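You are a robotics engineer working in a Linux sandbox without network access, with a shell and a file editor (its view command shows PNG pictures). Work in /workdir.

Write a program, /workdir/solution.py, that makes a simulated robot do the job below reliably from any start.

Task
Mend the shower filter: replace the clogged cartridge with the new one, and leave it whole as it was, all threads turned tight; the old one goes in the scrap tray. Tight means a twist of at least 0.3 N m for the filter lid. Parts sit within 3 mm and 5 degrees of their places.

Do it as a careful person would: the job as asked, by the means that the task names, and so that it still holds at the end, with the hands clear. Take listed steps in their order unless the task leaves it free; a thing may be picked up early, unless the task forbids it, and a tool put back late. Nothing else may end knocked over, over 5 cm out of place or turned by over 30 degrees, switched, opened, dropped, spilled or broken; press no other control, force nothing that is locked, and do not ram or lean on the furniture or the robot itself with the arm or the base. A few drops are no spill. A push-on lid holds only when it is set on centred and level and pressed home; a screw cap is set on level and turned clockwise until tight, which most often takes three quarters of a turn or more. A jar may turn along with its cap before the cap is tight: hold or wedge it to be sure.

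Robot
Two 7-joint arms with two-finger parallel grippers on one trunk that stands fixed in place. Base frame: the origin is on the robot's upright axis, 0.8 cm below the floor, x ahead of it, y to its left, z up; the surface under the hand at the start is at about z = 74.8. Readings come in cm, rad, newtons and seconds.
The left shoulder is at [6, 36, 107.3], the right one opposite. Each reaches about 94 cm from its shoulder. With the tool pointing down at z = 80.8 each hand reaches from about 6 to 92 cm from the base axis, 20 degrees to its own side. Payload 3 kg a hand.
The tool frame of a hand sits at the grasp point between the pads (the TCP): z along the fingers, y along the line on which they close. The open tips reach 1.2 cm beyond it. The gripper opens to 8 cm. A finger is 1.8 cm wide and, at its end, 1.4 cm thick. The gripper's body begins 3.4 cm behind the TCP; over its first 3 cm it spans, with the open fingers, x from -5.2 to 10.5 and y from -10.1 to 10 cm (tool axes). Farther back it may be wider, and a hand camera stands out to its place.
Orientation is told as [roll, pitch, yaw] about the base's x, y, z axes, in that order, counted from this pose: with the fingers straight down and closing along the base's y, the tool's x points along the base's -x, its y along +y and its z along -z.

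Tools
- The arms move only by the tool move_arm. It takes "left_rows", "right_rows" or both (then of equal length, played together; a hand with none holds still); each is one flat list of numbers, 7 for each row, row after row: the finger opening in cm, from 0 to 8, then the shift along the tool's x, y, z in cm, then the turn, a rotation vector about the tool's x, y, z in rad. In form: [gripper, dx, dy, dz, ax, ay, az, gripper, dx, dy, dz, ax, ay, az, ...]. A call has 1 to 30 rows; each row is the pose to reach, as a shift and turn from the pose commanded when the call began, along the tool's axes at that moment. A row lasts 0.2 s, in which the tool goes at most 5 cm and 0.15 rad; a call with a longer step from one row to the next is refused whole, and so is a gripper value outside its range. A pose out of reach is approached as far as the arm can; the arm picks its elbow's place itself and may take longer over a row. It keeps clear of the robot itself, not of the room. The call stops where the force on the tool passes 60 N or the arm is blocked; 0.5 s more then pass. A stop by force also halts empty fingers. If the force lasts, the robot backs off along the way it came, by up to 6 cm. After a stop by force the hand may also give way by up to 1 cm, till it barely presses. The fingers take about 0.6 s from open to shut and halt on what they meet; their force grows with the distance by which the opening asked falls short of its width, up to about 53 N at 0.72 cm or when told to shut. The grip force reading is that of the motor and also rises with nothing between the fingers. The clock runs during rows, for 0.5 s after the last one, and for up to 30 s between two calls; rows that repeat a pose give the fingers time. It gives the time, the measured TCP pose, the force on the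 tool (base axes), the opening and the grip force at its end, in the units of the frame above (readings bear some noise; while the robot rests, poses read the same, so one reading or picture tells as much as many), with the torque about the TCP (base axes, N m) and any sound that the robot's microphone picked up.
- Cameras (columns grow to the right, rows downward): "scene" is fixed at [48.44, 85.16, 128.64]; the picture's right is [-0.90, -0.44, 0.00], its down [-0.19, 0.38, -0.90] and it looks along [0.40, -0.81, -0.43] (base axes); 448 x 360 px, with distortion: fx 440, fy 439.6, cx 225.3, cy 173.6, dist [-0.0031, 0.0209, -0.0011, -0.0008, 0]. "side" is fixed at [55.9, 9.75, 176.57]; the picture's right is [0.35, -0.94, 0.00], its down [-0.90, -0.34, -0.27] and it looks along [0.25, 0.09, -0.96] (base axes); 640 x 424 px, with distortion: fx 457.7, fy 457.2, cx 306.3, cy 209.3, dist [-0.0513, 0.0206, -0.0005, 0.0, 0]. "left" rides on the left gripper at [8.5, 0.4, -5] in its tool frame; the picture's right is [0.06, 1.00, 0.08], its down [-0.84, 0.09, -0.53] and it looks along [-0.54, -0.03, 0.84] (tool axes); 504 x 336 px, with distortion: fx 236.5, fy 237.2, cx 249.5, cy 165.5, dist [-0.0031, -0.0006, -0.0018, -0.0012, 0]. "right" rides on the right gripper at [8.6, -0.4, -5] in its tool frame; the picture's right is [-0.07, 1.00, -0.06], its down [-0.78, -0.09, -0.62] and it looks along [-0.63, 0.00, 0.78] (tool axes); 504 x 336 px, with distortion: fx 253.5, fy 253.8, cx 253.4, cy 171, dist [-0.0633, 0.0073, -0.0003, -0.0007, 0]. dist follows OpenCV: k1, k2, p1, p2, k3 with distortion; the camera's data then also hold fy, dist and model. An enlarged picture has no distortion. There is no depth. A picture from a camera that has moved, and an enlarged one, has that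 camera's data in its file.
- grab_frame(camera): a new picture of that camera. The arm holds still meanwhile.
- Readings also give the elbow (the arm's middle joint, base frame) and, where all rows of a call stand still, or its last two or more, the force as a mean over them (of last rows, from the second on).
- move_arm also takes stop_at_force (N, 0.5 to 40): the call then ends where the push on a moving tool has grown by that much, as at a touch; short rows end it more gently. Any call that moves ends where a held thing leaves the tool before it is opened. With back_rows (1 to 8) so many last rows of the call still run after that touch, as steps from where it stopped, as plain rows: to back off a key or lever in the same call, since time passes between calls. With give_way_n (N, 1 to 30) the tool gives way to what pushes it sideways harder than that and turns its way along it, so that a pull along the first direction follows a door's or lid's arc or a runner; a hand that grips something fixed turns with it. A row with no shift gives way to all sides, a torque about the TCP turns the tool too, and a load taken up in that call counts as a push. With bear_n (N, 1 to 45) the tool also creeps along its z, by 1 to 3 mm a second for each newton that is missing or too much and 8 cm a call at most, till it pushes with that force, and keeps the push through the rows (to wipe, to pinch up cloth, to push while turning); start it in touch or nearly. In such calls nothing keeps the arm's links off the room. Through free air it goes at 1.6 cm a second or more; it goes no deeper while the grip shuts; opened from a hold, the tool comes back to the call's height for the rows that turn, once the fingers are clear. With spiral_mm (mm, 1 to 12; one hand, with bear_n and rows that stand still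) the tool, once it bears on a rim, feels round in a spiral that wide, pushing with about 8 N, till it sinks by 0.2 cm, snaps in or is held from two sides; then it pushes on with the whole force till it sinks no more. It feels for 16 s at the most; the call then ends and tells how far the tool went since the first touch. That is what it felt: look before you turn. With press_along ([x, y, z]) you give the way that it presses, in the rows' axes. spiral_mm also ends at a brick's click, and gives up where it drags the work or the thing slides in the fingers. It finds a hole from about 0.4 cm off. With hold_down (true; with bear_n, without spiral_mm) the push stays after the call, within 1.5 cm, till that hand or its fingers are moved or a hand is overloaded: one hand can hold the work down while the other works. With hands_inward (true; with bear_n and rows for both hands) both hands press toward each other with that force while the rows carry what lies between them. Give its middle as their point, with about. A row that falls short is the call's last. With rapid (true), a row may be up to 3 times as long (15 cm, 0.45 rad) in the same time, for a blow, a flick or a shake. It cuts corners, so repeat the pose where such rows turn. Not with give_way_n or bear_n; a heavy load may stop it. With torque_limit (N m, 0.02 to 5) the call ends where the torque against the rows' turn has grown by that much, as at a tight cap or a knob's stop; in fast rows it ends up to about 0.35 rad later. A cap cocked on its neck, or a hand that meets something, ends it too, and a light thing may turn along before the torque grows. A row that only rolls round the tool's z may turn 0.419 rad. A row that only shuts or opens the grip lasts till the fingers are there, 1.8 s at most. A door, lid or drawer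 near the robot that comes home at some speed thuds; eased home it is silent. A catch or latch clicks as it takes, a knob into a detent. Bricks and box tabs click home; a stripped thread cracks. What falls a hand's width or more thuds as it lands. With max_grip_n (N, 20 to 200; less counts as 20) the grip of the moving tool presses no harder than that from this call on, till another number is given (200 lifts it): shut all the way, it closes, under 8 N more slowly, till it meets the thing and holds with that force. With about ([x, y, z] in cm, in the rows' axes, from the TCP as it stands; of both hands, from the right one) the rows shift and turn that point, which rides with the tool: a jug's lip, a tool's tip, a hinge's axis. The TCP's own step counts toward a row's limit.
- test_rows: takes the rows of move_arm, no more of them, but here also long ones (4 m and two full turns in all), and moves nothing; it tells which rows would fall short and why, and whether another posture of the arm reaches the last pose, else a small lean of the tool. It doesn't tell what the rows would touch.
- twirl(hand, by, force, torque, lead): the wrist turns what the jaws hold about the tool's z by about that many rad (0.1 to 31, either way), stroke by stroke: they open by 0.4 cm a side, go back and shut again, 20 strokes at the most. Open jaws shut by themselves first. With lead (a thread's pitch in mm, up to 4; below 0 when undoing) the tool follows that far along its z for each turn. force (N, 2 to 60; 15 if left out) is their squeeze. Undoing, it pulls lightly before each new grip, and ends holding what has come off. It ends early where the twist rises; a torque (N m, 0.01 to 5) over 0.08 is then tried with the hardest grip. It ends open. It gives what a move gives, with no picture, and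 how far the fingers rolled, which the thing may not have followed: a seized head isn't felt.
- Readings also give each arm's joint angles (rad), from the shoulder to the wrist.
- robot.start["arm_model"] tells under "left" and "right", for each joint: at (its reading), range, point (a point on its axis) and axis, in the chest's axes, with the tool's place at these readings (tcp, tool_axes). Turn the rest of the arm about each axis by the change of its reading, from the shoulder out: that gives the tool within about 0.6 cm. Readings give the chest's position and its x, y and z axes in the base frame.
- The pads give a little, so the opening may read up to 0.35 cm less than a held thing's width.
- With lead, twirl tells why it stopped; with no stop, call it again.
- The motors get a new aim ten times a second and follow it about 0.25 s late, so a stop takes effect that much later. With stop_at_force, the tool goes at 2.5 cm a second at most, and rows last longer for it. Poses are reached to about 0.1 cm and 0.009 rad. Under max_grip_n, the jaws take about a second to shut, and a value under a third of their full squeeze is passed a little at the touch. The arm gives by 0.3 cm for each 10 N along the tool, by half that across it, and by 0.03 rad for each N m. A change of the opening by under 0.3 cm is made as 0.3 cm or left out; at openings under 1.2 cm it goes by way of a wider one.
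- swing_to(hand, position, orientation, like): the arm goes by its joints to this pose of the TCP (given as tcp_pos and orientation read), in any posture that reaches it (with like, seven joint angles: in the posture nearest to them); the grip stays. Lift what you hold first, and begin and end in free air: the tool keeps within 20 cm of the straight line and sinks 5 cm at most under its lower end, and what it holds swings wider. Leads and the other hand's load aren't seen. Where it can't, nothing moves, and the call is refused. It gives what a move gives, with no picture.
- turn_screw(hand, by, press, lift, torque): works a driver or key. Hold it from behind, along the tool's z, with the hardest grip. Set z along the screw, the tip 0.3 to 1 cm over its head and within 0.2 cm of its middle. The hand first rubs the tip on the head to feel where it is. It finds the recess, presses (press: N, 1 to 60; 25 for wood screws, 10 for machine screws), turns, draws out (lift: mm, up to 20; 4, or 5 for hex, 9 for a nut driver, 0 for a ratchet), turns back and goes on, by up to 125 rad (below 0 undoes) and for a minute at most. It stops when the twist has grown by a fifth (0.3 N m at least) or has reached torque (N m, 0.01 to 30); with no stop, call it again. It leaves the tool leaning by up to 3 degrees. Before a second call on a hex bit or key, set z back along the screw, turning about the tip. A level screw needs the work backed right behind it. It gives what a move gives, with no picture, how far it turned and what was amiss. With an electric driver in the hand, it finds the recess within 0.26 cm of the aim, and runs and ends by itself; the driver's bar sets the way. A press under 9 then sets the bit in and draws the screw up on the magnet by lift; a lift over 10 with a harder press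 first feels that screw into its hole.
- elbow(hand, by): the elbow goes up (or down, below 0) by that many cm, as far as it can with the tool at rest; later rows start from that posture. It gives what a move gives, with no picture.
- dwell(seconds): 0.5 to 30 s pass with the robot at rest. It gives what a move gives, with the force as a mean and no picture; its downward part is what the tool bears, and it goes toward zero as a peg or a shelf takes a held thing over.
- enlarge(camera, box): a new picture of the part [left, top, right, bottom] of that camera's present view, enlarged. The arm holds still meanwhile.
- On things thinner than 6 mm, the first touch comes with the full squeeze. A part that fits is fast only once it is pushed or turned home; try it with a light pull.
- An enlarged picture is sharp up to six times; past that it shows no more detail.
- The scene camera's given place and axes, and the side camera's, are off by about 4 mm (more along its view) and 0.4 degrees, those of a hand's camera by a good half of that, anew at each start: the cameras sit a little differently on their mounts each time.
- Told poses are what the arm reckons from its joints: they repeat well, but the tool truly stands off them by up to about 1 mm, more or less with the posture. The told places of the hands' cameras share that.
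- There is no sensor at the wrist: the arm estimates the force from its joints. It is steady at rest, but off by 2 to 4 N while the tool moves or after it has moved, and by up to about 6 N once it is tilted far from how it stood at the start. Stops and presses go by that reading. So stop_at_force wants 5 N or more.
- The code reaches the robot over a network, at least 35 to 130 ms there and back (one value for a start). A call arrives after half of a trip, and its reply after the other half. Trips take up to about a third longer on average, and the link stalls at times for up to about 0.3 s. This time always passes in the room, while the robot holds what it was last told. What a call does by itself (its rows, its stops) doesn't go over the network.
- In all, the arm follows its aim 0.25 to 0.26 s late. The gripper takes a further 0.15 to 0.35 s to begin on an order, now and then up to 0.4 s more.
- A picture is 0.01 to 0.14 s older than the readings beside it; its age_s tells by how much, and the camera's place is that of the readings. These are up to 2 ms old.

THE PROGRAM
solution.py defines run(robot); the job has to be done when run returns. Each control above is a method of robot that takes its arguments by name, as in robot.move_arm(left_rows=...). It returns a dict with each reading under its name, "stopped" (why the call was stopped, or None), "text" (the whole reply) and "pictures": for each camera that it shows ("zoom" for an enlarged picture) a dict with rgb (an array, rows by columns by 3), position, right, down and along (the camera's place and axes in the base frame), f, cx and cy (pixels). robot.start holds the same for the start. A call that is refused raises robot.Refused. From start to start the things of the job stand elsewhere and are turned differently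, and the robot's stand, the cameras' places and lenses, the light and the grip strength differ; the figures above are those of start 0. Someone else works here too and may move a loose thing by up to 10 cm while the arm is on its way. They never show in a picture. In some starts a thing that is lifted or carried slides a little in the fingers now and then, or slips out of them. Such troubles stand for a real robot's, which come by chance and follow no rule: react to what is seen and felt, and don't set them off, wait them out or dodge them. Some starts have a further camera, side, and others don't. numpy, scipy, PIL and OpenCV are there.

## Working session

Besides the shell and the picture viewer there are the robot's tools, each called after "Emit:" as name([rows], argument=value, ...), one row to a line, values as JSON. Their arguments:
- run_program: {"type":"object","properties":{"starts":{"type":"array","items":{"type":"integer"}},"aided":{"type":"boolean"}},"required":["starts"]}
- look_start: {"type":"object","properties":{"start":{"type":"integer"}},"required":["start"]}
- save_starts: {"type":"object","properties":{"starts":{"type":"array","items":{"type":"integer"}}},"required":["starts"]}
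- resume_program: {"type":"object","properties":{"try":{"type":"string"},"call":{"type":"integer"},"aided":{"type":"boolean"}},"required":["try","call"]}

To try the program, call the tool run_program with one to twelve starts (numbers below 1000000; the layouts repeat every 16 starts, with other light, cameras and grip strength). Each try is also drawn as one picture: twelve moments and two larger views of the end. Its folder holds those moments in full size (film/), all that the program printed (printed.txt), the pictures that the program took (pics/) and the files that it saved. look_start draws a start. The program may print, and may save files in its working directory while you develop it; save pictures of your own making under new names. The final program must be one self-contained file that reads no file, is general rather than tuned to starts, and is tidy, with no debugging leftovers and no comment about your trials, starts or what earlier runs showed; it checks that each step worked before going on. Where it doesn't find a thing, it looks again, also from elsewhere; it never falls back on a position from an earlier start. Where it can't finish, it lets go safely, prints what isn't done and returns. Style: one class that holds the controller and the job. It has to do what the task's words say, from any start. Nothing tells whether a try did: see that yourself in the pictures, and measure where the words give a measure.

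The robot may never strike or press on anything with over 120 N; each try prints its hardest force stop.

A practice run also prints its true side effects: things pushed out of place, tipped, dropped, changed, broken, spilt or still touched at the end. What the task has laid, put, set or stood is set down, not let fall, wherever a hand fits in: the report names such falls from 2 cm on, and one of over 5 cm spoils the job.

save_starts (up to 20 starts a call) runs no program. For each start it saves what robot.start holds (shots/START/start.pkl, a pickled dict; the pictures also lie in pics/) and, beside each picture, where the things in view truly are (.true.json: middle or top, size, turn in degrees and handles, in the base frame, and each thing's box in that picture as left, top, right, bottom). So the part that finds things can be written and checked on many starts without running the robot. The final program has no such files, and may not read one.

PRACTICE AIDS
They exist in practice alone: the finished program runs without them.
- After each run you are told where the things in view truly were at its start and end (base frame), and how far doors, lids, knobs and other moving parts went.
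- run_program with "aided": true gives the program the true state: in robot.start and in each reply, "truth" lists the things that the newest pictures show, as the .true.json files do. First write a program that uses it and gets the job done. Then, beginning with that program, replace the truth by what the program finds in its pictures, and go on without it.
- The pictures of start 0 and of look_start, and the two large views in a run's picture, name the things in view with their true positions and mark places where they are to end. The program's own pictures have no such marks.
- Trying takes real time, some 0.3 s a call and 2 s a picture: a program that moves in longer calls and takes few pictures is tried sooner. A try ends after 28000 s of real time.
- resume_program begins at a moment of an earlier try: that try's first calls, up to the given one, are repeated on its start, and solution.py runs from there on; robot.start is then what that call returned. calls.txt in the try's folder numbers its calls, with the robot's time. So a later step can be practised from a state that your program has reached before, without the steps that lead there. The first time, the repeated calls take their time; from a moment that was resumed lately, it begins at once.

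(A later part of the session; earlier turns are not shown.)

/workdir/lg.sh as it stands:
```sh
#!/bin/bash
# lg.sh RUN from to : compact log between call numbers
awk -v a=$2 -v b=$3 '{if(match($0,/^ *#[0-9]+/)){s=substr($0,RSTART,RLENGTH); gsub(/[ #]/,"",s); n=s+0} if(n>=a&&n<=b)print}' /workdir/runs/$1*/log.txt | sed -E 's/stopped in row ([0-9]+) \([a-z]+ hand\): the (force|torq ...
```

```bash
cd /workdir && ./lg.sh 060_start152 347 376 150 | grep -v pic | cut -c1-140; ./lg.sh 060_start155 296 310 150 | grep "fit" | cut -c1-140
```

```text
#347 t765.4 r n15 [64.38 -19.25 89.72] [0.002 -0.305 0.281] F [-2.8 0.1 1.7] tw 0.00 o 8.0 
#348 t769.2 r n16 [64.35 -19.25 82.18] [0.0 -0.298 0.276] F [-1.7 -0.6 1.1] tw 0.09 o 8.0 
= fit_resting lid ([64.42 -19.24 73.35 UP 0.90 0.00],0.56) truth@349 [64.4 -19.2] foot 73.4 tilt 0 yaw 172.0
#350 t770.5 r n1 [64.42 -19.18 80.61] [0.0 -0.298 0.276] F [-1.1 -1.3 0.9] tw 0.07 o 8.0 
#351 t772.9 r n9 [64.45 -19.26 76.17] [0.0 -0.299 0.285] F [-2.2 -0.1 1.0] tw -0.01 o 8.0 
= fit_resting lid ([64.38 -19.24 73.44 UP 0.90 0.00],0.39) truth@352 [64.4 -19.2] foot 73.4 tilt 0 yaw 172.0
#353 t774.8 r n3 [64.44 -19.27 76.18] [0.0 -0.299 0.285] F [-2.2 0.0 0.8] tw -0.01 o 5.43 
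> lift
#354 t776.0 r n3 [64.44 -19.3 78.88] [0.0 -0.299 0.285] F [-1.1 -0.1 -0.5] tw 0.04 o 5.43 
= fit lid ([64.35 -19.28 76.16 UP 0.90 0.00],0.38) truth@355 [64.4 -19.3] foot 76.1 tilt 0 yaw 172.0
= fit lid ([64.35 -19.29 76.18 -0.01 -0.00 1.00 0.90 0.00],0.38) truth@355 [64.4 -19.3] foot 76.1 tilt 0 yaw 172.0
#356 t781.8 r n24 [65.72 -2.13 87.5] [0.002 -0.304 0.282] F [-1.4 -1.9 0.1] tw 0.00 o 5.43 
#357 t782.8 r n2 [65.93 -0.25 87.41] [-0.002 -0.297 0.283] F [-2.4 -0.4 0.3] tw -0.07 o 5.43 
= fit lid ([65.81 -0.24 84.67 UP 0.90 0.00],0.30) truth@358 [65.9 -0.2] foot 84.6 tilt 0 yaw 172.0
= fit lid ([65.17 -0.42 84.59 0.24 0.07 0.97 0.90 0.00],0.36) truth@358 [65.9 -0.2] foot 84.6 tilt 0 yaw 172.0
= fit flank ([65.38 -0.65 73.39 UP 0.90 0.08],0.59) truth@358 [65.3 -0.6] foot 73.4 tilt 0 yaw -90.0
#359 t785.0 r n6 [65.45 -0.75 88.38] [0.002 -0.548 0.283] F [-2.4 -0.4 0.0] tw -0.14 o 5.43 
#360 t787.1 r n16 [65.43 -0.6 86.13] [0.002 -0.546 0.283] F [-2.4 -2.9 1.3] tw -0.07 o 5.43 STOP7 force
#361 t788.5 r n21 [65.44 -0.62 86.13] [0.002 -0.548 0.283] F [-2.3 -2.2 2.1] tw -0.09 o 5.43 STOP4 force
#362 t789.9 r n4 [65.29 -0.75 87.0] [0.002 -0.548 0.283] F [-0.9 -3.3 1.4] tw -0.02 o 5.43 
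#363 t792.7 r n13 [65.26 -0.66 84.09] [-0.002 -0.553 0.286] F [0.4 -2.0 1.4] tw -0.05 o 5.43 STOP10 force
#364 t794.0 r n11 [65.25 -0.65 84.1] [-0.002 -0.553 0.286] F [-0.4 -1.4 1.4] tw -0.03 o 5.43 STOP4 force
#365 t795.5 r n4 [65.61 -0.74 84.97] [-0.004 -0.551 0.277] F [-1.7 -2.1 0.8] tw 0.11 o 5.43 
#366 t797.0 r n8 [65.64 -0.7 84.1] [-0.004 -0.551 0.279] F [-1.9 -2.7 2.3] tw 0.05 o 5.43 STOP4 force
#367 t798.4 r n11 [65.63 -0.69 84.1] [-0.004 -0.551 0.279] F [-2.5 -3.1 2.6] tw 0.14 o 5.43 STOP4 force
#368 t799.8 r n4 [65.46 -0.56 84.94] [0.007 -0.548 0.282] F [-1.8 -1.7 -0.6] tw 0.12 o 5.43 
#369 t801.4 r n8 [65.41 -0.51 84.06] [0.007 -0.548 0.282] F [-2.4 -1.7 0.3] tw 0.03 o 5.43 STOP5 force
#370 t802.9 r n11 [65.38 -0.5 84.06] [-0.004 -0.55 0.288] F [-2.4 -2.0 0.5] tw 0.01 o 5.43 STOP4 force
#371 t804.3 r n4 [65.45 -0.85 84.94] [-0.002 -0.551 0.288] F [-1.3 -1.6 1.5] tw 0.04 o 5.43 
#372 t805.9 r n8 [65.51 -0.9 84.06] [0.005 -0.548 0.278] F [-0.5 -2.5 2.3] tw 0.11 o 5.43 STOP5 force
#373 t807.3 r n11 [65.49 -0.89 84.05] [0.005 -0.548 0.278] F [-2.0 -1.6 2.1] tw 0.08 o 5.43 STOP4 force
#374 t808.8 r n4 [65.37 -0.74 84.95] [-0.005 -0.551 0.283] F [-1.1 -2.5 0.0] tw 0.10 o 5.43 
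#375 t810.4 r n8 [65.43 -0.64 84.04] [-0.005 -0.551 0.283] F [-0.5 -1.7 0.8] tw 0.00 o 5.43 STOP5 force
#376 t811.7 r n11 [65.41 -0.64 84.03] [-0.005 -0.549 0.283] F [-1.5 -2.2 1.6] tw 0.04 o 5.43 STOP4 force
= fit_resting lid ([62.96 -20.67 73.93 UP 1.02 0.00],0.54) truth@296 [62.9 -20.7] foot 74.0 tilt 0 yaw -164.0
= fit_resting lid ([62.92 -20.69 74.05 UP 1.02 0.00],0.37) truth@299 [62.9 -20.7] foot 74.0 tilt 0 yaw -164.0
= fit lid ([62.91 -20.70 76.79 -0.00 0.00 1.00 1.02 0.00],0.37) truth@302 [62.9 -20.7] foot 76.7 tilt 0 yaw -164.0
= fit lid ([62.90 -20.71 76.76 0.01 0.00 1.00 1.02 0.00],0.38) truth@302 [62.9 -20.7] foot 76.7 tilt 0 yaw -164.0
= fit lid ([64.24 -0.36 86.48 UP 1.02 0.00],0.31) truth@305 [64.3 -0.3] foot 86.4 tilt 0 yaw -164.0
= fit lid ([63.95 -0.47 86.29 0.14 0.04 0.99 1.02 0.00],0.35) truth@305 [64.3 -0.3] foot 86.4 tilt 0 yaw -164.0
= fit flank ([63.97 -0.68 73.96 UP 1.02 0.00],0.62) truth@305 [64.0 -0.7] foot 74.0 tilt 0 yaw -74.0
```

```bash
cd /workdir && wc -l src/*.py && cat build.sh && cat src/a_head.py src/b_vision.py
```

```text
  118 src/a_head.py
  174 src/b_vision.py
  153 src/c_finding.py
  181 src/d_motion.py
  269 src/e_handling.py
  209 src/f_twohands.py
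  119 src/g_job.py
 1223 total
#!/bin/bash
cd /workdir; cat src/*.py > final.py
if [ "$1" = final ]; then cp final.py solution.py; else cat final.py devtail.py $1 > solution.py; fi
python3 -m py_compile solution.py && wc -l final.py
"""Mends a shower filter: lid off, old cartridge into the tray, new one in, lid on tight.

Lengths are in cm, angles in rad. A thing's pose is [foot (3), axis (3), size, lift], where lift
tells how far a lid or cartridge on the housing stands above its seat. A tool's pose is
[TCP (3), yaw, bank, lean]; with a lean above zero the fingers point along the yaw.
"""
from contextlib import suppress
from itertools import product
from operator import itemgetter
from types import SimpleNamespace

import cv2
import numpy as np
from scipy.linalg import null_space
from scipy.spatial.transform import Rotation

UP = np.array([0.0, 0.0, 1.0])
QUARTER = np.pi / 2
FIRST, SECOND = itemgetter(0), itemgetter(1)

# The robot.
SIDE = {'right': -1, 'left': 1}
SHOULDER = np.array([6.0, 36.0, 107.3])
WRIST, REACH = 21.5, 77.0  # from the TCP back to the wrist, and from there to the shoulder
ROLL = 2.4  # how far the wrist rolls either way from the middle of its range
OPEN, TIP, PAD_GIVE = 8.0, 1.2, 0.03
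HAND_OUTLINE = np.array([
    *product([-0.9, 0.9], [-4.7, 4.7], [TIP]),  # fingertips
    *product([0], [-6, 6], [-1.5]),  # knuckles
    *product([-2.4, 0, 2.4], np.linspace(-10, 10, 9), [-3.4, -8]),  # palm
    *product([-5.2], [-3, 0, 3], [-4.6, -8]),  # back of the hand
    *product([6.6, 10.6], [-2.2, 2.2], [-3.4, -6.6]),  # camera
    *product([-4.5, 4.5], [-4, 0, 4], [-12, -16, -20, -24])])  # wrist
MOUNT_DOUBT = np.array([[0.25], [0.005]])  # how far a camera may be shifted and turned on its hand
ARM_GIVE = 0.04  # for each newton
ARM_DOUBT = 0.06  # how far a hand may be from where its arm reckons
REST = (62, 31, 0)  # x, y and yaw of the left hand; the right one mirrors it
VANTAGES = [(59, 17, 0), (58, 42, 0.3), (70, 16, -0.4), (48, 24, 0.5)]

# The room. Heights count from the table, whose own height is felt.
TABLE = 74.8
BOARD, TRAY_FLOOR, TRAY_RIM, TRAY_RADIUS = 1.2, 1.6, 4.4, 8.0
TALLEST, TRAVEL_HEIGHT, SURVEY_HEIGHT = 15.0, 22.0, 31.0
CLEARANCE = 1.6  # under a load
SEARCH_X, SEARCH_Y = (48, 97), (-66, 72)

# The filter at size 1. The housing goes by four names, after what it carries.
STATES = ['filter', 'clogged', 'housing', 'loaded', 'filter']
NAMES = {'lid': 'lid', 'old': 'old cartridge', 'new': 'new cartridge', 'filter': 'filter',
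         'clogged': 'housing', 'housing': 'housing', 'loaded': 'housing'}
CARRIES = {'filter': 'lid', 'clogged': 'old', 'loaded': 'new'}
SEAT = {'lid': 6.9, 'old': 0.85, 'new': 0.85}
ENTERED = {'lid': (1.13, 2.0), 'new': (7.0, 7.4)}  # lifts under which a part is past the rim, and stays put
LIFTS = {'filter': [1], 'clogged': range(1, 8), 'loaded': range(1, 8)}  # where the part may stick
RIM, BODY_WIDTH = 8.1, 5.75
THREAD, LEAD = 1.0, 0.048  # the lid's whole travel, and its travel for each radian
BLUE, BROWN, PALE, PLAIN = range(4)

# A shape has walls (radius, from, to, tint, view), rings (radius, height, view of the near half,
# and of the far one if it ever shows) and faces (radius, height, tint, view).
BELOW, ANY, ABOVE = -1, 0, 1  # from where a feature is in view
LID = ([(3.05, 0, 4.0, BLUE, ANY), (0.59, 4.7, 5.8, PLAIN, ABOVE)],
       [(3.05, 0, ANY, BELOW), (2.7, 0, BELOW, BELOW), (2.97, 3.63, ABOVE), (2.92, 4.25, ANY, ABOVE),
        (0.54, 5.83, ABOVE, ABOVE)],
       [(2.2, 4.4, BLUE, ABOVE), (1.0, 0, BLUE, BELOW)])
BODY = ([(2.92, 0.2, 6.9, PALE, ANY)], [(2.91, 0.2, ANY, BELOW)], [(1.5, 0, PALE, BELOW)])
NECK = ([], [(2.91, 6.9, ANY), (2.42, RIM, ABOVE)], [])
MOUTH = ([], [(2.91, 6.9, ANY), (2.42, RIM, ABOVE, ABOVE)], [(1.4, RIM, PLAIN, ABOVE)])
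OLD_HEAD, NEW_HEAD = (([(2.25, 8.8, 9.4, cap, ANY), (2.16, 7.3, 8.8, pleats, ANY)],
                       [(2.25, 8.8, ANY), (2.08, 9.6, ANY, ABOVE), (0.61, 9.6, ABOVE, ABOVE)],
                       [(1.4, 9.6, cap, ABOVE)]) for cap, pleats in ((PLAIN, BROWN), (BLUE, PALE)))
OLD_FOOT, NEW_FOOT = (([(2.25, 0.2, 0.8, cap, ANY), (2.16, 0.8, 7.3, pleats, ANY)],
                       [(2.14, 0.8, ANY), (2.24, 0.18, ANY, BELOW), (0.61, 0, BELOW, BELOW)],
                       [(1.4, 0, cap, BELOW)]) for cap, pleats in ((PLAIN, BROWN), (BLUE, PALE)))
KINDS = {name: SimpleNamespace(fixed=fixed, lifted=lifted, radius=radius, height=height, grip=grip, wall=wall)
         for name, fixed, lifted, radius, height, grip, wall in [
             ('lid', [LID], [], 3.03, 5.8, 3.1, 4.2),
             ('old', [OLD_FOOT, OLD_HEAD], [], 2.25, 9.6, 8.0, 9.4),
             ('new', [NEW_FOOT, NEW_HEAD], [], 2.25, 9.6, 8.0, 9.4),
             ('filter', [BODY], [LID], 3.03, 12.8, 10.1, 11.1),
             ('clogged', [BODY, NECK], [OLD_HEAD], 2.9, 10.45, 7.4, RIM),
             ('loaded', [BODY, NECK], [NEW_HEAD], 2.9, 10.45, 7.4, RIM),
             ('housing', [BODY, MOUTH], [], 2.9, RIM, 6.6, 6.9),
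             ('flank', [BODY, NECK], [], 2.9, RIM, 6.6, 6.9)]}  # what shows of it under a load

# How well a place is known.
CLOSE, ABOUT, ROUGH = 0.35, 0.6, 0.9

# Matching scores, forces (N) and twists (N m).
FAINT, LIKELY, SURE, CLEAR = 0.14, 0.19, 0.27, 0.33
ENOUGH = {'lid': CLEAR, 'old': 0.22, 'new': 0.22}  # to take a thing as found, where that is not SURE
TOUCH, DRAG, STRAIN, PUSH, PRESS = 7, 12, 15, 24, 45
SNUG, TIGHT = 0.5, 0.7
LEANS = [0.3, 0.42, 0.54, 0.15, 0]  # of a grip from above; pads in line with a part's ribs may catch on them
ASIDES = 0.16 * np.array([(0, 0), (-1, 0), (1, 0), (0, 1), (0, -1), (0, 0)])  # where a part is tried on the rim
SWING = 0.45  # half a stroke of the twisting hand while the other one holds the housing
STROKES, ATTEMPTS = 42, 12


class FilterMender:
    """The controller and the job. A step that goes wrong raises RuntimeError and is tried again."""

    def __init__(self, robot):
        self.robot = robot
        self.reading = robot.start
        self.jaws = dict.fromkeys(SIDE, OPEN)
        self.mounts = {}  # the shift and turn of each hand's camera from what is told
        self.random = np.random.default_rng(0)
        self.samples = {kind: self.sample(kind) for kind in KINDS}
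        self.table = TABLE
        self.size, self.size_doubt = 0.96, 0.04
        self.stage = 0  # index into STATES of what the housing was when this step began
        self.body = 'filter'  # what it is now
        self.things = {}  # poses of what is neither held nor in the tray
        self.bare = []  # places where the table itself has been felt
        self.load = None
        self.tray = self.home = self.bench = None

    # ---------------------------------------------------------------- matching shapes to pictures

    @staticmethod
    def sample(kind):
        """Outline points and tinted points as (radius, height, angle, view, sort, lifted).

        Angles of -1 and 1 are the limbs as the camera sees them, and 0 faces the camera.
        """
        edges, tints = [], []
        for shape in KINDS[kind].fixed + KINDS[kind].lifted:
            walls, rings, faces = shape
            lifted = shape in KINDS[kind].lifted
            base = SEAT[CARRIES[kind]] if lifted else 0
            for radius, low, high, tint, view in walls:
                heights = np.linspace(low, high, int(np.ceil((high - low) * 1.5)) + 2)[1:-1] + base
                edges += product([radius], heights, [-1, 1], [view], [1], [lifted])
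                heights = np.linspace(low, high, 5)[1:-1] + base
                tints += product([radius], heights, [-0.55, 0, 0.55], [view], [tint], [lifted])
            for radius, height, *views in rings:
                for half, view in enumerate(views):
                    angles = np.linspace(-1, 1, (19 if radius > 1 else 7) + 6 * half)[1::2] + 2 * half
                    edges += product([radius], [height + base], (angles + 2) % 4 - 2, [view], [0], [lifted])
            for radius, height, tint, view in faces:
                tints += product([radius], [height + base], np.arange(-2, 2, 0.5), [view], [tint], [lifted])
        return np.array(edges, np.float32), np.array(tints, np.float32)

    def look(self, hand):
        """Takes a picture and works out its maps of edge directions and of tints."""
        picture = self.robot.grab_frame(camera=hand)['pictures'][hand]
        lens = np.array([[picture['f'], 0, picture['cx']],
                         [0, picture.get('fy', picture['f']), picture['cy']], [0, 0, 1]])
        distortion = np.array(picture.get('dist', [0] * 5), float)
        rgb = cv2.undistort(np.asarray(picture['rgb']), lens, distortion).astype(np.float32)
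        edges = []
        level = cv2.GaussianBlur(rgb.mean(2), (0, 0), 8)[..., None] + 25
        for blur, crest in ((2.2, 1), (0.9, 5)):
            smooth = cv2.GaussianBlur(rgb, (0, 0), blur)
            across, down = (cv2.Sobel(smooth, -1, *way) * blur / 8 / level for way in ((1, 0), (0, 1)))
            power = (across ** 2 + down ** 2).sum(2) + 1e-9
            doubled = np.dstack([(across ** 2 - down ** 2).sum(2), 2 * (across * down).sum(2)])
            power = cv2.dilate(power, np.ones((crest, crest)))
            edges.append(doubled / (power + 0.03 * np.sqrt(power))[..., None])
        shift, turn = self.mounts.get(hand, np.zeros((2, 3))) @ self.axes(self.pose(hand)).T
        place = picture['position'] + shift
        matrix = lens @ Rotation.from_rotvec(turn).apply([picture['right'], picture['down'], picture['along']])
        return SimpleNamespace(rgb=smooth, edges=edges, tints=self.tints(smooth),
                               place=place.astype(np.float32), matrix=matrix.astype(np.float32))

    @staticmethod
    def tints(rgb):
        """How well each pixel goes with each tint."""
        def ramp(value, none, full):
            return np.clip((value - none) / (full - none), 0, 1)

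        red, green, blue = cv2.split(rgb)
        cool, ruddy = (blue - red) / (blue + red + 10), (red - green) / (red + green + 10)
        light = rgb.mean(2) / np.median(rgb.mean(2))
        plain = ramp(cool, 0.22, 0.08) * ramp(ruddy, 0.75, 0.55)
        brown = plain * ramp(light, 0.62, 0.47) * ramp(cool, -0.1, -0.25) * ramp(cool + ruddy, -0.02, -0.1)
        pale = plain * ramp(light, 0.12, 0.25) * ramp(cool, -0.48, -0.32) * ramp(ruddy, 0.26, 0.17)
        return np.dstack([ramp(cool, 0.02, 0.18), brown, pale, plain])

    @staticmethod
    def project(view, points, poses):
        """Pixels, outline directions and visibility of a shape's points, one row for each pose."""
        radius, height, angle, side, sort, lifted = points.T
        axis = poses[:, 3:6] / np.linalg.norm(poses[:, 3:6], axis=1, keepdims=True)
        sight = view.place - poses[:, :3]
        above = (sight * axis).sum(1, keepdims=True)
        front = sight - above * axis
        distance = np.linalg.norm(front, axis=1, keepdims=True) + 1e-6
        front /= distance
        radius = radius * poses[:, 6:7]
        height = (height + lifted * np.maximum(poses[:, 7:8], -0.3)) * poses[:, 6:7]
        limb = np.arccos(np.minimum(radius / distance, 1))
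        turn = np.clip(angle, -1, 1) * limb + (angle - np.clip(angle, -1, 1)) * (np.pi - limb)
        cos, sin = np.cos(turn), np.sin(turn)
        foot, axis, front, flank = ((v @ view.matrix.T).T[:, :, None]
                                    for v in (-sight, axis, front, np.cross(axis, front)))
        ray = foot + height * axis + radius * (cos * front + sin * flank)
        x, y = ray[:2] / np.maximum(ray[2], 0.5)
        tangent = np.where(sort > 0, axis, cos * flank - sin * front)
        rows, columns = view.rgb.shape[:2]
        seen = (side * (above - height) >= 0) & (x > 0) & (y > 0) & (x < columns - 1) & (y < rows - 1)
        return x, y, tangent[0] - x * tangent[2], tangent[1] - y * tangent[2], seen

    def score(self, views, kind, poses, fine):
        """How well each pose agrees with the pictures' edges and tints."""
        poses = np.atleast_2d(poses).astype(np.float32)
        outline, tinted = self.samples[kind]
        wanted, total = tinted[:, 4].astype(int), 0
        for view in views:
            x, y, dx, dy, seen = self.project(view, outline, poses)
            edge = cv2.remap(view.edges[fine], x, y, cv2.INTER_LINEAR)
            along = (edge[..., 0] * (dy * dy - dx * dx) - 2 * edge[..., 1] * dx * dy) / (dx * dx + dy * dy + 1e-9)
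            least = (outline[:, 3] == ANY).sum() * (0.8 if fine else 1.2)
            edges = (along * seen).sum(1) / np.maximum(seen.sum(1), least)
            x, y, _, _, seen = self.project(view, tinted, poses)
            wrong = (1 - cv2.remap(view.tints, x, y, cv2.INTER_LINEAR)[:, np.arange(len(wanted)), wanted]) * seen
            shares = [wrong[:, wanted == tint].sum(1) / np.maximum(seen[:, wanted == tint].sum(1), 8)
                      for tint in set(wanted)]
            total += edges * (0.3 + 0.7 * np.prod(1 - np.square(shares), axis=0))
        return total / len(views)

    def search(self, views, kind, pose, freedoms, effort=1):
        """The shares of the freedoms (a set for each view) that make the pose agree best."""
        count = len(freedoms[0])
        mean, spread = np.zeros(count), np.eye(count)
        for turn in range(18 * effort):
            tries = np.clip(self.random.multivariate_normal(mean, spread, 150 * effort if turn > 1 else 1000), -3, 3)
            merit = sum(self.score([view], kind, pose + tries @ ways, turn >= 5) for view, ways in zip(views, freedoms))
            best = tries[np.argsort(0.002 * (tries ** 2).sum(1) - merit)[:20 * effort]]
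            spread = 0.2 * spread + 0.8 * (best - mean).T @ (best - mean) / len(best)
            mean = best.mean(0)
        return mean, float(np.median(merit)) / len(views)

    def fit(self, views, kind, pose, shifts, turns=(), lift=0.3):
        """The best pose near the given one, and its score; shifts, turns and lift tell how near."""
        freedoms = [np.r_[shift, np.zeros(5)] for shift in shifts]
        for turn in turns:
            sway = np.cross(turn, pose[3:6])
            freedoms.append(np.r_[-sway * KINDS[kind].grip * self.size, sway, 0, 0])
        freedoms += [np.eye(8)[6] * self.size_doubt, np.eye(8)[7] * lift * (kind in CARRIES)]
        freedoms = np.array([way for way in freedoms if way.any()])
        pose = np.r_[pose[:6], self.size, pose[7]]
        fits = []
        for ways in (freedoms, 0.3 * freedoms):  # a wide search alone may settle on a neighbouring edge
            shares, score = self.search(views, kind, pose, [ways] * len(views))
            fits.append((pose + shares @ ways, score))
        pose, score = max(fits, key=SECOND)
        return np.r_[pose[:3], pose[3:6] / np.linalg.norm(pose[3:6]), pose[6], max(pose[7], 0)], score

    @staticmethod
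    def postures(kind, heading):
        """The ways in which a thing rests on a flat top, as its axis and the height of its middle."""
        flat = np.array([np.cos(heading), np.sin(heading), 0])
        postures = [(UP, KINDS[kind].height / 2), (flat, KINDS[kind].radius)]
        return postures + [(0.5426 * flat - 0.84 * UP, 2.68)] * (kind == 'lid')  # on its stub and shoulder

    def rests(self, kind, pose):
        """The poses near that one in which a thing rests flat on the table, the board or the tray."""
        half = KINDS[kind].height / 2
        middle = self.along(pose, half)
        levels = [0] if any(np.linalg.norm(middle[:2] - spot) < 3.5 for spot in self.bare) else [0, BOARD, TRAY_FLOOR]
        rests = []
        for (axis, height), level in product(self.postures(kind, np.arctan2(pose[4], pose[3])), levels):
            drop = middle[2] - self.table - level - height * self.size
            if abs(drop) < 1.5 and (self.upright(pose) if axis is UP else axis @ pose[3:6] > np.cos(0.3)):
                for lift in {pose[7], max(pose[7] + drop, 0) if kind in CARRIES and abs(drop) > 0.5 else pose[7]}:
                    rests.append((abs(drop), np.r_[middle - drop * UP - axis * half * self.size, axis, pose[6], lift]))
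        return rests

    def fit_resting(self, views, kind, pose, doubt, slant_cost=0.08):
        """Fits a thing at rest: flat on what bears it, unless the pictures clearly say otherwise."""
        shifts = np.diag([doubt, doubt, 0.4])
        free, score = self.fit(views, kind, pose, shifts, 0.08 * null_space([pose[3:6]]).T)
        fits = [(score - (0.22 / len(views) if self.rests(kind, free) else slant_cost), free, score)]
        for drop, start in self.rests(kind, pose) or self.rests(kind, free):
            flat, score = self.fit(views, kind, start, shifts * [1, 1, 0.15], [0.08 * UP])
            fits.append((score - 0.07 * np.sqrt(drop), flat, score))
        _, pose, score = max(fits, key=FIRST)
        if kind in CARRIES and 0.9 < pose[5] < 1:  # a cocked part makes the whole look tilted
            erect = np.r_[self.along(pose, RIM / 2)[:2], pose[2], UP, pose[6:]]
            pose, _ = max((self.fit(views, 'flank', start, shifts) for start in (pose, erect)), key=SECOND)
        return pose, score

    @staticmethod
    def upright(pose):
        return pose[5] > np.cos(0.12)

    def along(self, pose, height):
        """The point of a thing's axis at that height over its foot."""
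        return pose[:3] + pose[3:6] * height * self.size
```

```bash
cd /workdir && cat src/c_finding.py src/d_motion.py
```

```text
    # ---------------------------------------------------------------- finding things

    def guesses(self, kind, spots):
        """Batches of poses in which a thing may have come to rest with its middle over these spots."""
        shape = KINDS[kind]
        postures = [(UP, shape.height / 2 + level) for level in (-BOARD / 3, 2 * BOARD / 3)]
        for heading in np.arange(0, np.pi if kind in ('old', 'new') else 2 * np.pi, np.pi / 12):
            postures += self.postures(kind, heading)[1:]
        for axis, height in postures:
            foot = (self.table + BOARD / 3) * UP + (height * UP - axis * shape.height / 2) * self.size
            yield np.pad(spots, ((0, 0), (0, 6))) + np.r_[foot, axis, self.size, 0]
        if kind in SEAT and self.body != 'filter':
            perch = self.along(self.things[self.body], KINDS[self.body].height - 1)
            poses = np.r_[perch, UP, self.size, 0] + self.random.normal(size=(3000, 8)) * [1, 1, 1, 0.25, 0.25, 0, 0, 0]
            poses[:, 3:6] /= np.linalg.norm(poses[:, 3:6], axis=1, keepdims=True)
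            yield poses

    def candidates(self, views, kind, spots):
        """The likeliest poses of a thing, apart from where other things are, as (score, kind, pose)."""
        batches = list(self.guesses(kind, np.array(list(spots), float)))
        batches += [batches[0] + lift * np.eye(8)[7] for lift in LIFTS.get(kind, ())]
        poses = np.vstack(batches)
        scores = np.concatenate([self.score(views, kind, batch, False) for batch in batches])
        scores[poses[:, 5] < 1] *= 0.8
        middles = poses[:, :3] + poses[:, 3:6] * KINDS[kind].height / 2 * self.size
        low = middles[:, 2] < self.table + RIM
        for other, pose in self.things.items():
            for height in np.linspace(2, KINDS[other].height - 2, 4):
                scores[low & (np.hypot(*(middles - self.along(pose, height)).T[:2]) < 3.5)] = -1
        for _ in range(6):
            best = np.argmax(scores)
            pose, score = self.fit_resting(views, kind, poses[best], 0.6)
            yield score * (1 if self.upright(pose) else 0.9) * (1 if low[best] and kind != 'housing' else 0.8), kind, pose
            alike = poses[:, 3:6] @ poses[best, 3:6] > 0.7
            scores[alike & (np.linalg.norm(middles - middles[best], axis=1) < 2.5)] = -1

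    def inspect(self, place, kinds):
        """The kind and pose that agree best with views of a place from two sides, after their score."""
        views = [self.overlook(place, side) for side in (-1, 1)]
        spots = place + np.array(list(product(np.arange(-4, 4.1, 0.5), repeat=2)))
        score, kind, pose = max((found for kind in kinds for found in self.candidates(views, kind, spots)), key=FIRST)
        if kind in CARRIES and self.fit_resting(views, CARRIES[kind], pose, 0.6)[1] > score:
            score = 0  # the part on its own
        return score, kind, pose

    def find(self, kinds, surveys):
        """Finds one thing that is of one of these kinds and notes its pose; gives the kind."""
        seen, visited, best = [], [], (0, None, None)
        for view, kind in product(surveys, kinds):
            seen += self.candidates([view], kind, product(range(*SEARCH_X), view.place[1] + np.arange(-32, 33)))
        for score, kind, pose in sorted(seen, key=FIRST, reverse=True):
            if score < FAINT or best[0] > CLEAR or len(visited) == 4:
                break
            place = self.along(pose, KINDS[kind].height / 2)[:2]
            if all(np.linalg.norm(place - other) > 3 for other in visited):
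                visited.append(place)
                best = max(best, self.inspect(place, kinds), key=FIRST)
        score, kind, pose = best
        if score < ENOUGH.get(kind, SURE):
            return None
        self.things[kind] = pose
        return kind

    def find_tray(self, views):
        """Finds the red tray, and makes sure of it from close by."""
        for view in views:
            rough = self.red_box(view)
            close = None if rough is None else self.red_box(self.overlook(rough))
            if close is not None:
                self.tray = close
                return 'tray'
        return None

    def red_box(self, view):
        """The middle of a red patch of the tray's size that lies wholly in the picture."""
        cell = 0.25
        x, y = np.meshgrid(np.arange(*SEARCH_X, cell), np.arange(*SEARCH_Y, cell))
        level = np.full_like(x, self.table + (BOARD + TRAY_RIM) / 2)
        ray = ((np.dstack([x, y, level]) - view.place) @ view.matrix.T).astype(np.float32)
        plan = cv2.remap(view.rgb, ray[..., :2] / np.maximum(ray[..., 2:], 0.5), None, cv2.INTER_LINEAR)
        redness = (plan[..., 0] - plan[..., 1]) / (plan[..., 0] + plan[..., 1] + 10)
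        seen = cv2.erode(plan.any(2).astype(np.uint8), np.ones((5, 5))) > 0
        for excess in (0.15, 0.2, 0.11, 0.26):
            red = (redness > np.median(redness[seen]) + excess).astype(np.uint8)
            red = cv2.morphologyEx(red, cv2.MORPH_OPEN, np.ones((5, 5)))
            for patch in cv2.findContours(red, cv2.RETR_EXTERNAL, cv2.CHAIN_APPROX_NONE)[0]:
                middle, sides, _ = cv2.minAreaRect(patch)
                short, long = np.sort(sides) * cell
                whole = seen[patch[:, 0, 1], patch[:, 0, 0]].all()
                if whole and 7 < short < 15 and 11 < long < 19 and cv2.contourArea(patch) > 0.6 * np.prod(sides):
                    return np.array(middle) * cell + (SEARCH_X[0], SEARCH_Y[0])
        return None

    def take_stock(self):
        """Finds the housing, the loose parts and the tray, looking from elsewhere if need be."""
        surveys = []

        def seek(name, finder):
            for index, vantage in enumerate(VANTAGES):
                if index == len(surveys):
                    if index:
                        self.let_go()
                    for hand in SIDE:
                        self.rest(hand, vantage)
                    surveys.append([self.look(hand) for hand in SIDE])
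                found = finder(surveys[index])
                if found:
                    return found
            raise RuntimeError(f'the {name} is not to be seen')

        self.things = {}
        states = STATES[self.stage:self.stage + 2] if self.mounts else ['filter']
        self.body = seek('housing', lambda views: self.find(states, views))
        if self.body != 'filter':
            seek('lid', lambda views: self.find(['lid'], views))
        if self.stage <= 2 and self.body != 'loaded':
            seek('new cartridge', lambda views: self.find(['new'], views))
        if self.stage == 1 and self.body == 'housing':
            seek('old cartridge', lambda views: self.find(['old'], views))
        if self.stage <= 1:
            seek('tray', self.find_tray)

    def confirm(self, hand, kind, doubt=ABOUT):
        """Looks whether a thing is still about where it was, and notes its pose."""
        pose, score = self.fit_resting([self.look(hand)], kind, self.things[kind], doubt, slant_cost=0.22)
        if score < (LIKELY if doubt == CLOSE else SURE):
            raise RuntimeError(f'the {NAMES[kind]} is not where it was')
        self.things[kind] = pose
        return pose

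    def calibrate(self):
        """Works out how each camera truly sits, and the filter's size, from three views by each hand."""
        self.mounts, pose = {}, self.things['filter']
        views, freedoms = [], []
        of_filter = np.diag([0.4, 0.4, 0.05, 0, 0, 0, 0.008, 0.2])[[0, 1, 2, 6, 7]]
        for (index, hand), (turn, lean) in product(enumerate(SIDE), [(-1.2, 0), (1.2, 0), (0.8, 0.7)]):
            yaw = self.mid_yaw(hand, pose) + SIDE[hand] * turn
            place = self.along(pose, 12) - 6 * np.r_[np.cos(yaw), np.sin(yaw), 0] if lean else self.along(pose, 16.3)
            self.travel(hand, np.r_[place, yaw, 0, lean])
            views.append(self.look(hand))
            axes, ways = self.axes(self.pose(hand)).T, np.zeros((2, 2, 3, 8))
            ways[index, 0, :, :3] = -axes
            ways[index, 1, :, :6] = np.c_[np.cross(pose[:3] - views[-1].place, axes), np.cross(UP, axes)]
            of_arm = SIDE[hand] * ARM_DOUBT * np.eye(8)[:2]
            freedoms.append(np.r_[(ways * MOUNT_DOUBT[..., None]).reshape(-1, 8), of_arm, of_filter])
        shares, _ = max((self.search(views, 'filter', pose, freedoms, effort=3) for _ in range(2)), key=SECOND)
        for view, ways in zip(views, freedoms):
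            if self.fit([view], 'filter', pose + shares @ ways, 0.1 * np.eye(3))[1] < SURE:
                raise RuntimeError('the views of the filter do not agree')
        self.mounts = dict(zip(SIDE, shares[:12].reshape(2, 2, 3) * MOUNT_DOUBT))
        self.things['filter'] = pose + shares[-5:] @ of_filter
        self.size = self.things['filter'][6]

    # ---------------------------------------------------------------- moving the arms

    @staticmethod
    def axes(tool):
        """The tool's x, y and z as columns."""
        return Rotation.from_euler('ZXY', tool[3:] * [1, 1, -1]).as_matrix() * [-1, 1, -1]

    @staticmethod
    def from_shoulder(hand, place):
        return place - (SHOULDER * [1, SIDE[hand], 1])[:len(place)]

    @staticmethod
    def nearer_hand(place):
        return 'left' if place[1] > 0 else 'right'

    def bearing(self, hand, place):
        ahead, aside = self.from_shoulder(hand, place[:2])
        return np.arctan2(aside, ahead)

    def mid_yaw(self, hand, place):
        """The yaw in the middle of the wrist's range."""
        return self.bearing(hand, place) - 0.8 * SIDE[hand]

    def unwrap(self, hand, place, yaw):
        middle = self.mid_yaw(hand, place)
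        return middle + (yaw - middle + np.pi) % (2 * np.pi) - np.pi

    def yaws(self, hand, place, wish):
        """Yaws within the wrist's range, the nearest to the wish first."""
        middle = self.mid_yaw(hand, place)
        options = np.clip(wish + 0.3 * np.arange(-16, 17), middle - ROLL, middle + ROLL)
        return sorted(set(options), key=lambda yaw: abs(yaw - wish))

    def reaches(self, hand, tool):
        wrist = tool[:3] - WRIST * self.axes(tool)[:, 2]
        return np.linalg.norm(self.from_shoulder(hand, wrist)) < REACH

    def pose(self, hand):
        place = np.array(self.reading[hand + '_tcp_pos'], float)
        yaw, bank, pitch = Rotation.from_euler('xyz', self.reading[hand + '_orientation']).as_euler('ZXY')
        return np.r_[place, self.unwrap(hand, place, yaw), bank, -pitch]

    @staticmethod
    def raised(tool, by):
        return tool + by * np.eye(6)[2]

    def backed(self, tool, by):
        return tool - np.r_[by * self.axes(tool)[:, 2], 0, 0, 0]

    def send(self, hand, rows, **options):
        """Plays rows of shifts and turns with the jaws as they are; tells why the arm stopped."""
        rows = [float(value) for row in rows for value in (self.jaws[hand], *row)]
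        self.reading = self.robot.move_arm(**{hand + '_rows': rows}, **options)
        load, stopped = self.load, self.reading['stopped'] or ''
        if load:
            told = 'left the tool' in stopped and f'{load.hand} hand' in stopped
            if told or self.reading[load.hand + '_opening'] < load.width - 1.5:
                self.load = None
                raise RuntimeError(f'the {NAMES[load.kind]} has slipped out')
        return stopped

    def follow(self, hand, stops, pace=4.0, turn=0.1, **options):
        """Goes through these tool poses, at most pace and turn a row; tells why it stopped short."""
        stops = list(stops)
        for _ in range(12):
            here = last = self.pose(hand)
            inverse, rows = self.axes(here).T, []
            while stops and len(rows) < 24:
                gap = stops[0] - last
                count = np.ceil(max(np.linalg.norm(gap[:3]) / pace, np.abs(gap[3:]).sum() / turn))
                last = stops.pop(0) if count <= 1 else last + gap / count
                rotation = Rotation.from_matrix(inverse @ self.axes(last))
                rows.append(np.r_[inverse @ (last - here)[:3], rotation.as_rotvec()])
            stopped = self.send(hand, rows, **options)
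            if stopped or not stops:
                return stopped
        return 'the arm does not follow'

    def move(self, hand, *stops, pace=4.0):
        """Goes through tool poses in free air. An arm that was pressing on something needs a second go."""
        for way in (stops, stops[-1:]):
            stopped = self.follow(hand, way, pace)
            if stopped:
                break
            if np.linalg.norm((self.pose(hand) - stops[-1])[:3]) < 1.0:
                return
        raise RuntimeError(f'the {hand} hand fell short: {stopped or "out of reach"}')

    def nudge(self, hand, rise=0.0, yaw=0.0):
        """A small step from the pose last asked for, so that any push on the work stays."""
        return self.follow(hand, [self.pose(hand) + [0, 0, rise, yaw, 0, 0]], 0.4, 0.02)

    def turn_to(self, hand, tool, turn=0.1, rise=0.0, **options):
        """Takes on that pose's angles on the spot, where a hand that is held fast builds up no push."""
        goal = np.r_[self.pose(hand)[:3] + rise * UP, tool[3:]]
        return self.follow(hand, [goal], turn=turn, **options)

    def push(self, hand):
        """How hard the hand presses down, give or take the arm's bias."""
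        return self.reading[hand + '_force'][2]

    def ease(self, hand):
        """Gives way to a firm push or pull, so that the arm does not spring when it comes free."""
        for _ in range(3):
            force = np.array(self.reading[hand + '_force'])
            if np.linalg.norm(force) > DRAG:
                self.follow(hand, [self.pose(hand) + np.pad(ARM_GIVE * force, (0, 3))], 0.4)

    def feel(self, hand, goal, pace=0.3, force=TOUCH):
        """Goes gently toward a pose; tells whether it met something. One stop alone may be noise."""
        last = None
        for _ in range(8):
            if not self.follow(hand, [goal], pace, stop_at_force=force):
                return False
            here = self.pose(hand)[:3]
            if last is not None and np.linalg.norm(here - last) < 0.2:
                break
            last, pace = here, 0.2
        return True

    def travel(self, hand, goal):
        """Takes an empty hand to a pose over the top of everything, the other one making room."""
        other = 'left' if hand == 'right' else 'right'
        if self.jaws[other] == OPEN:
            self.rest(other)
        self.hop(hand, goal)

    def within_reach(self, hand, tool):
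        """The same pose, drawn toward the shoulder if the arm would be stretched there."""
        back = np.r_[self.from_shoulder(hand, tool[:2]) / 200, 0, 0, 0, 0]
        return next(tool - k * back for k in range(200) if self.reaches(hand, tool - k * back))

    def hop(self, hand, goal):
        """Goes up, across and down; gently where something may have been put in the way."""
        def at_least(tool, height):
            return self.raised(tool, max(self.table + height - tool[2], 0))

        here = self.pose(hand)
        if np.linalg.norm((goal - here) * [1, 1, 1, 10, 10, 10]) < 0.6:
            return
        safe = at_least(goal, TALLEST - (HAND_OUTLINE @ self.axes(goal)[2]).min())
        path = np.linspace(at_least(here, TRAVEL_HEIGHT), at_least(safe, TRAVEL_HEIGHT), 6)
        self.move(hand, *(self.within_reach(hand, tool) for tool in (*path, safe)))
        if np.linalg.norm((goal - self.pose(hand))[:3]) > 0.3 and self.feel(hand, goal, 0.5):
            raise RuntimeError(f'the {hand} hand met something on its way down')

    def rest(self, hand, vantage=REST):
        x, y, yaw = vantage
        self.hop(hand, np.array([x, y * SIDE[hand], self.table + SURVEY_HEIGHT, yaw * SIDE[hand], 0, 0]))

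    def unwind(self, hand):
        """Takes an arm that is caught at the limit of a joint to its rest, in the posture of the start."""
        tool = self.pose(hand)
        self.follow(hand, [self.raised(tool, max(self.table + SURVEY_HEIGHT - tool[2], 0))], 1.5)
        if self.pose(hand)[2] < self.table + TRAVEL_HEIGHT - 2:
            raise RuntimeError(f'the {hand} hand is stuck')
        place = [REST[0], REST[1] * SIDE[hand], float(self.table + SURVEY_HEIGHT)]
        self.reading = self.robot.swing_to(hand=hand, position=place, orientation=[0, 0, 0],
                                           like=list(self.robot.start[hand + '_joint angles']))

    def overlook(self, place, side=0):
        """A close view of a place from the nearer hand, from behind it or from one side of that."""
        hand = self.nearer_hand(place)
        yaw = self.bearing(hand, place) + 0.9 * side
        spot = place[:2] - 3 * np.array([np.cos(yaw), np.sin(yaw)])
        with suppress(RuntimeError):  # a view from as near as the arm gets will do
            self.travel(hand, self.within_reach(hand, np.r_[spot, self.table + TRAVEL_HEIGHT, yaw, 0, 0]))
        return self.look(hand)

    def set_jaws(self, hand, opening):
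        self.jaws[hand] = opening
        self.send(hand, np.zeros((3, 6)))
        return self.reading[hand + '_opening']

    def grip(self, hand, width):
        """Shuts the jaws on something that is about so wide at size 1."""
        opening = self.set_jaws(hand, 0)
        if abs(opening - width * self.size) > 0.85:
            raise RuntimeError(f'the {hand} hand has no proper grip')
        return opening
```

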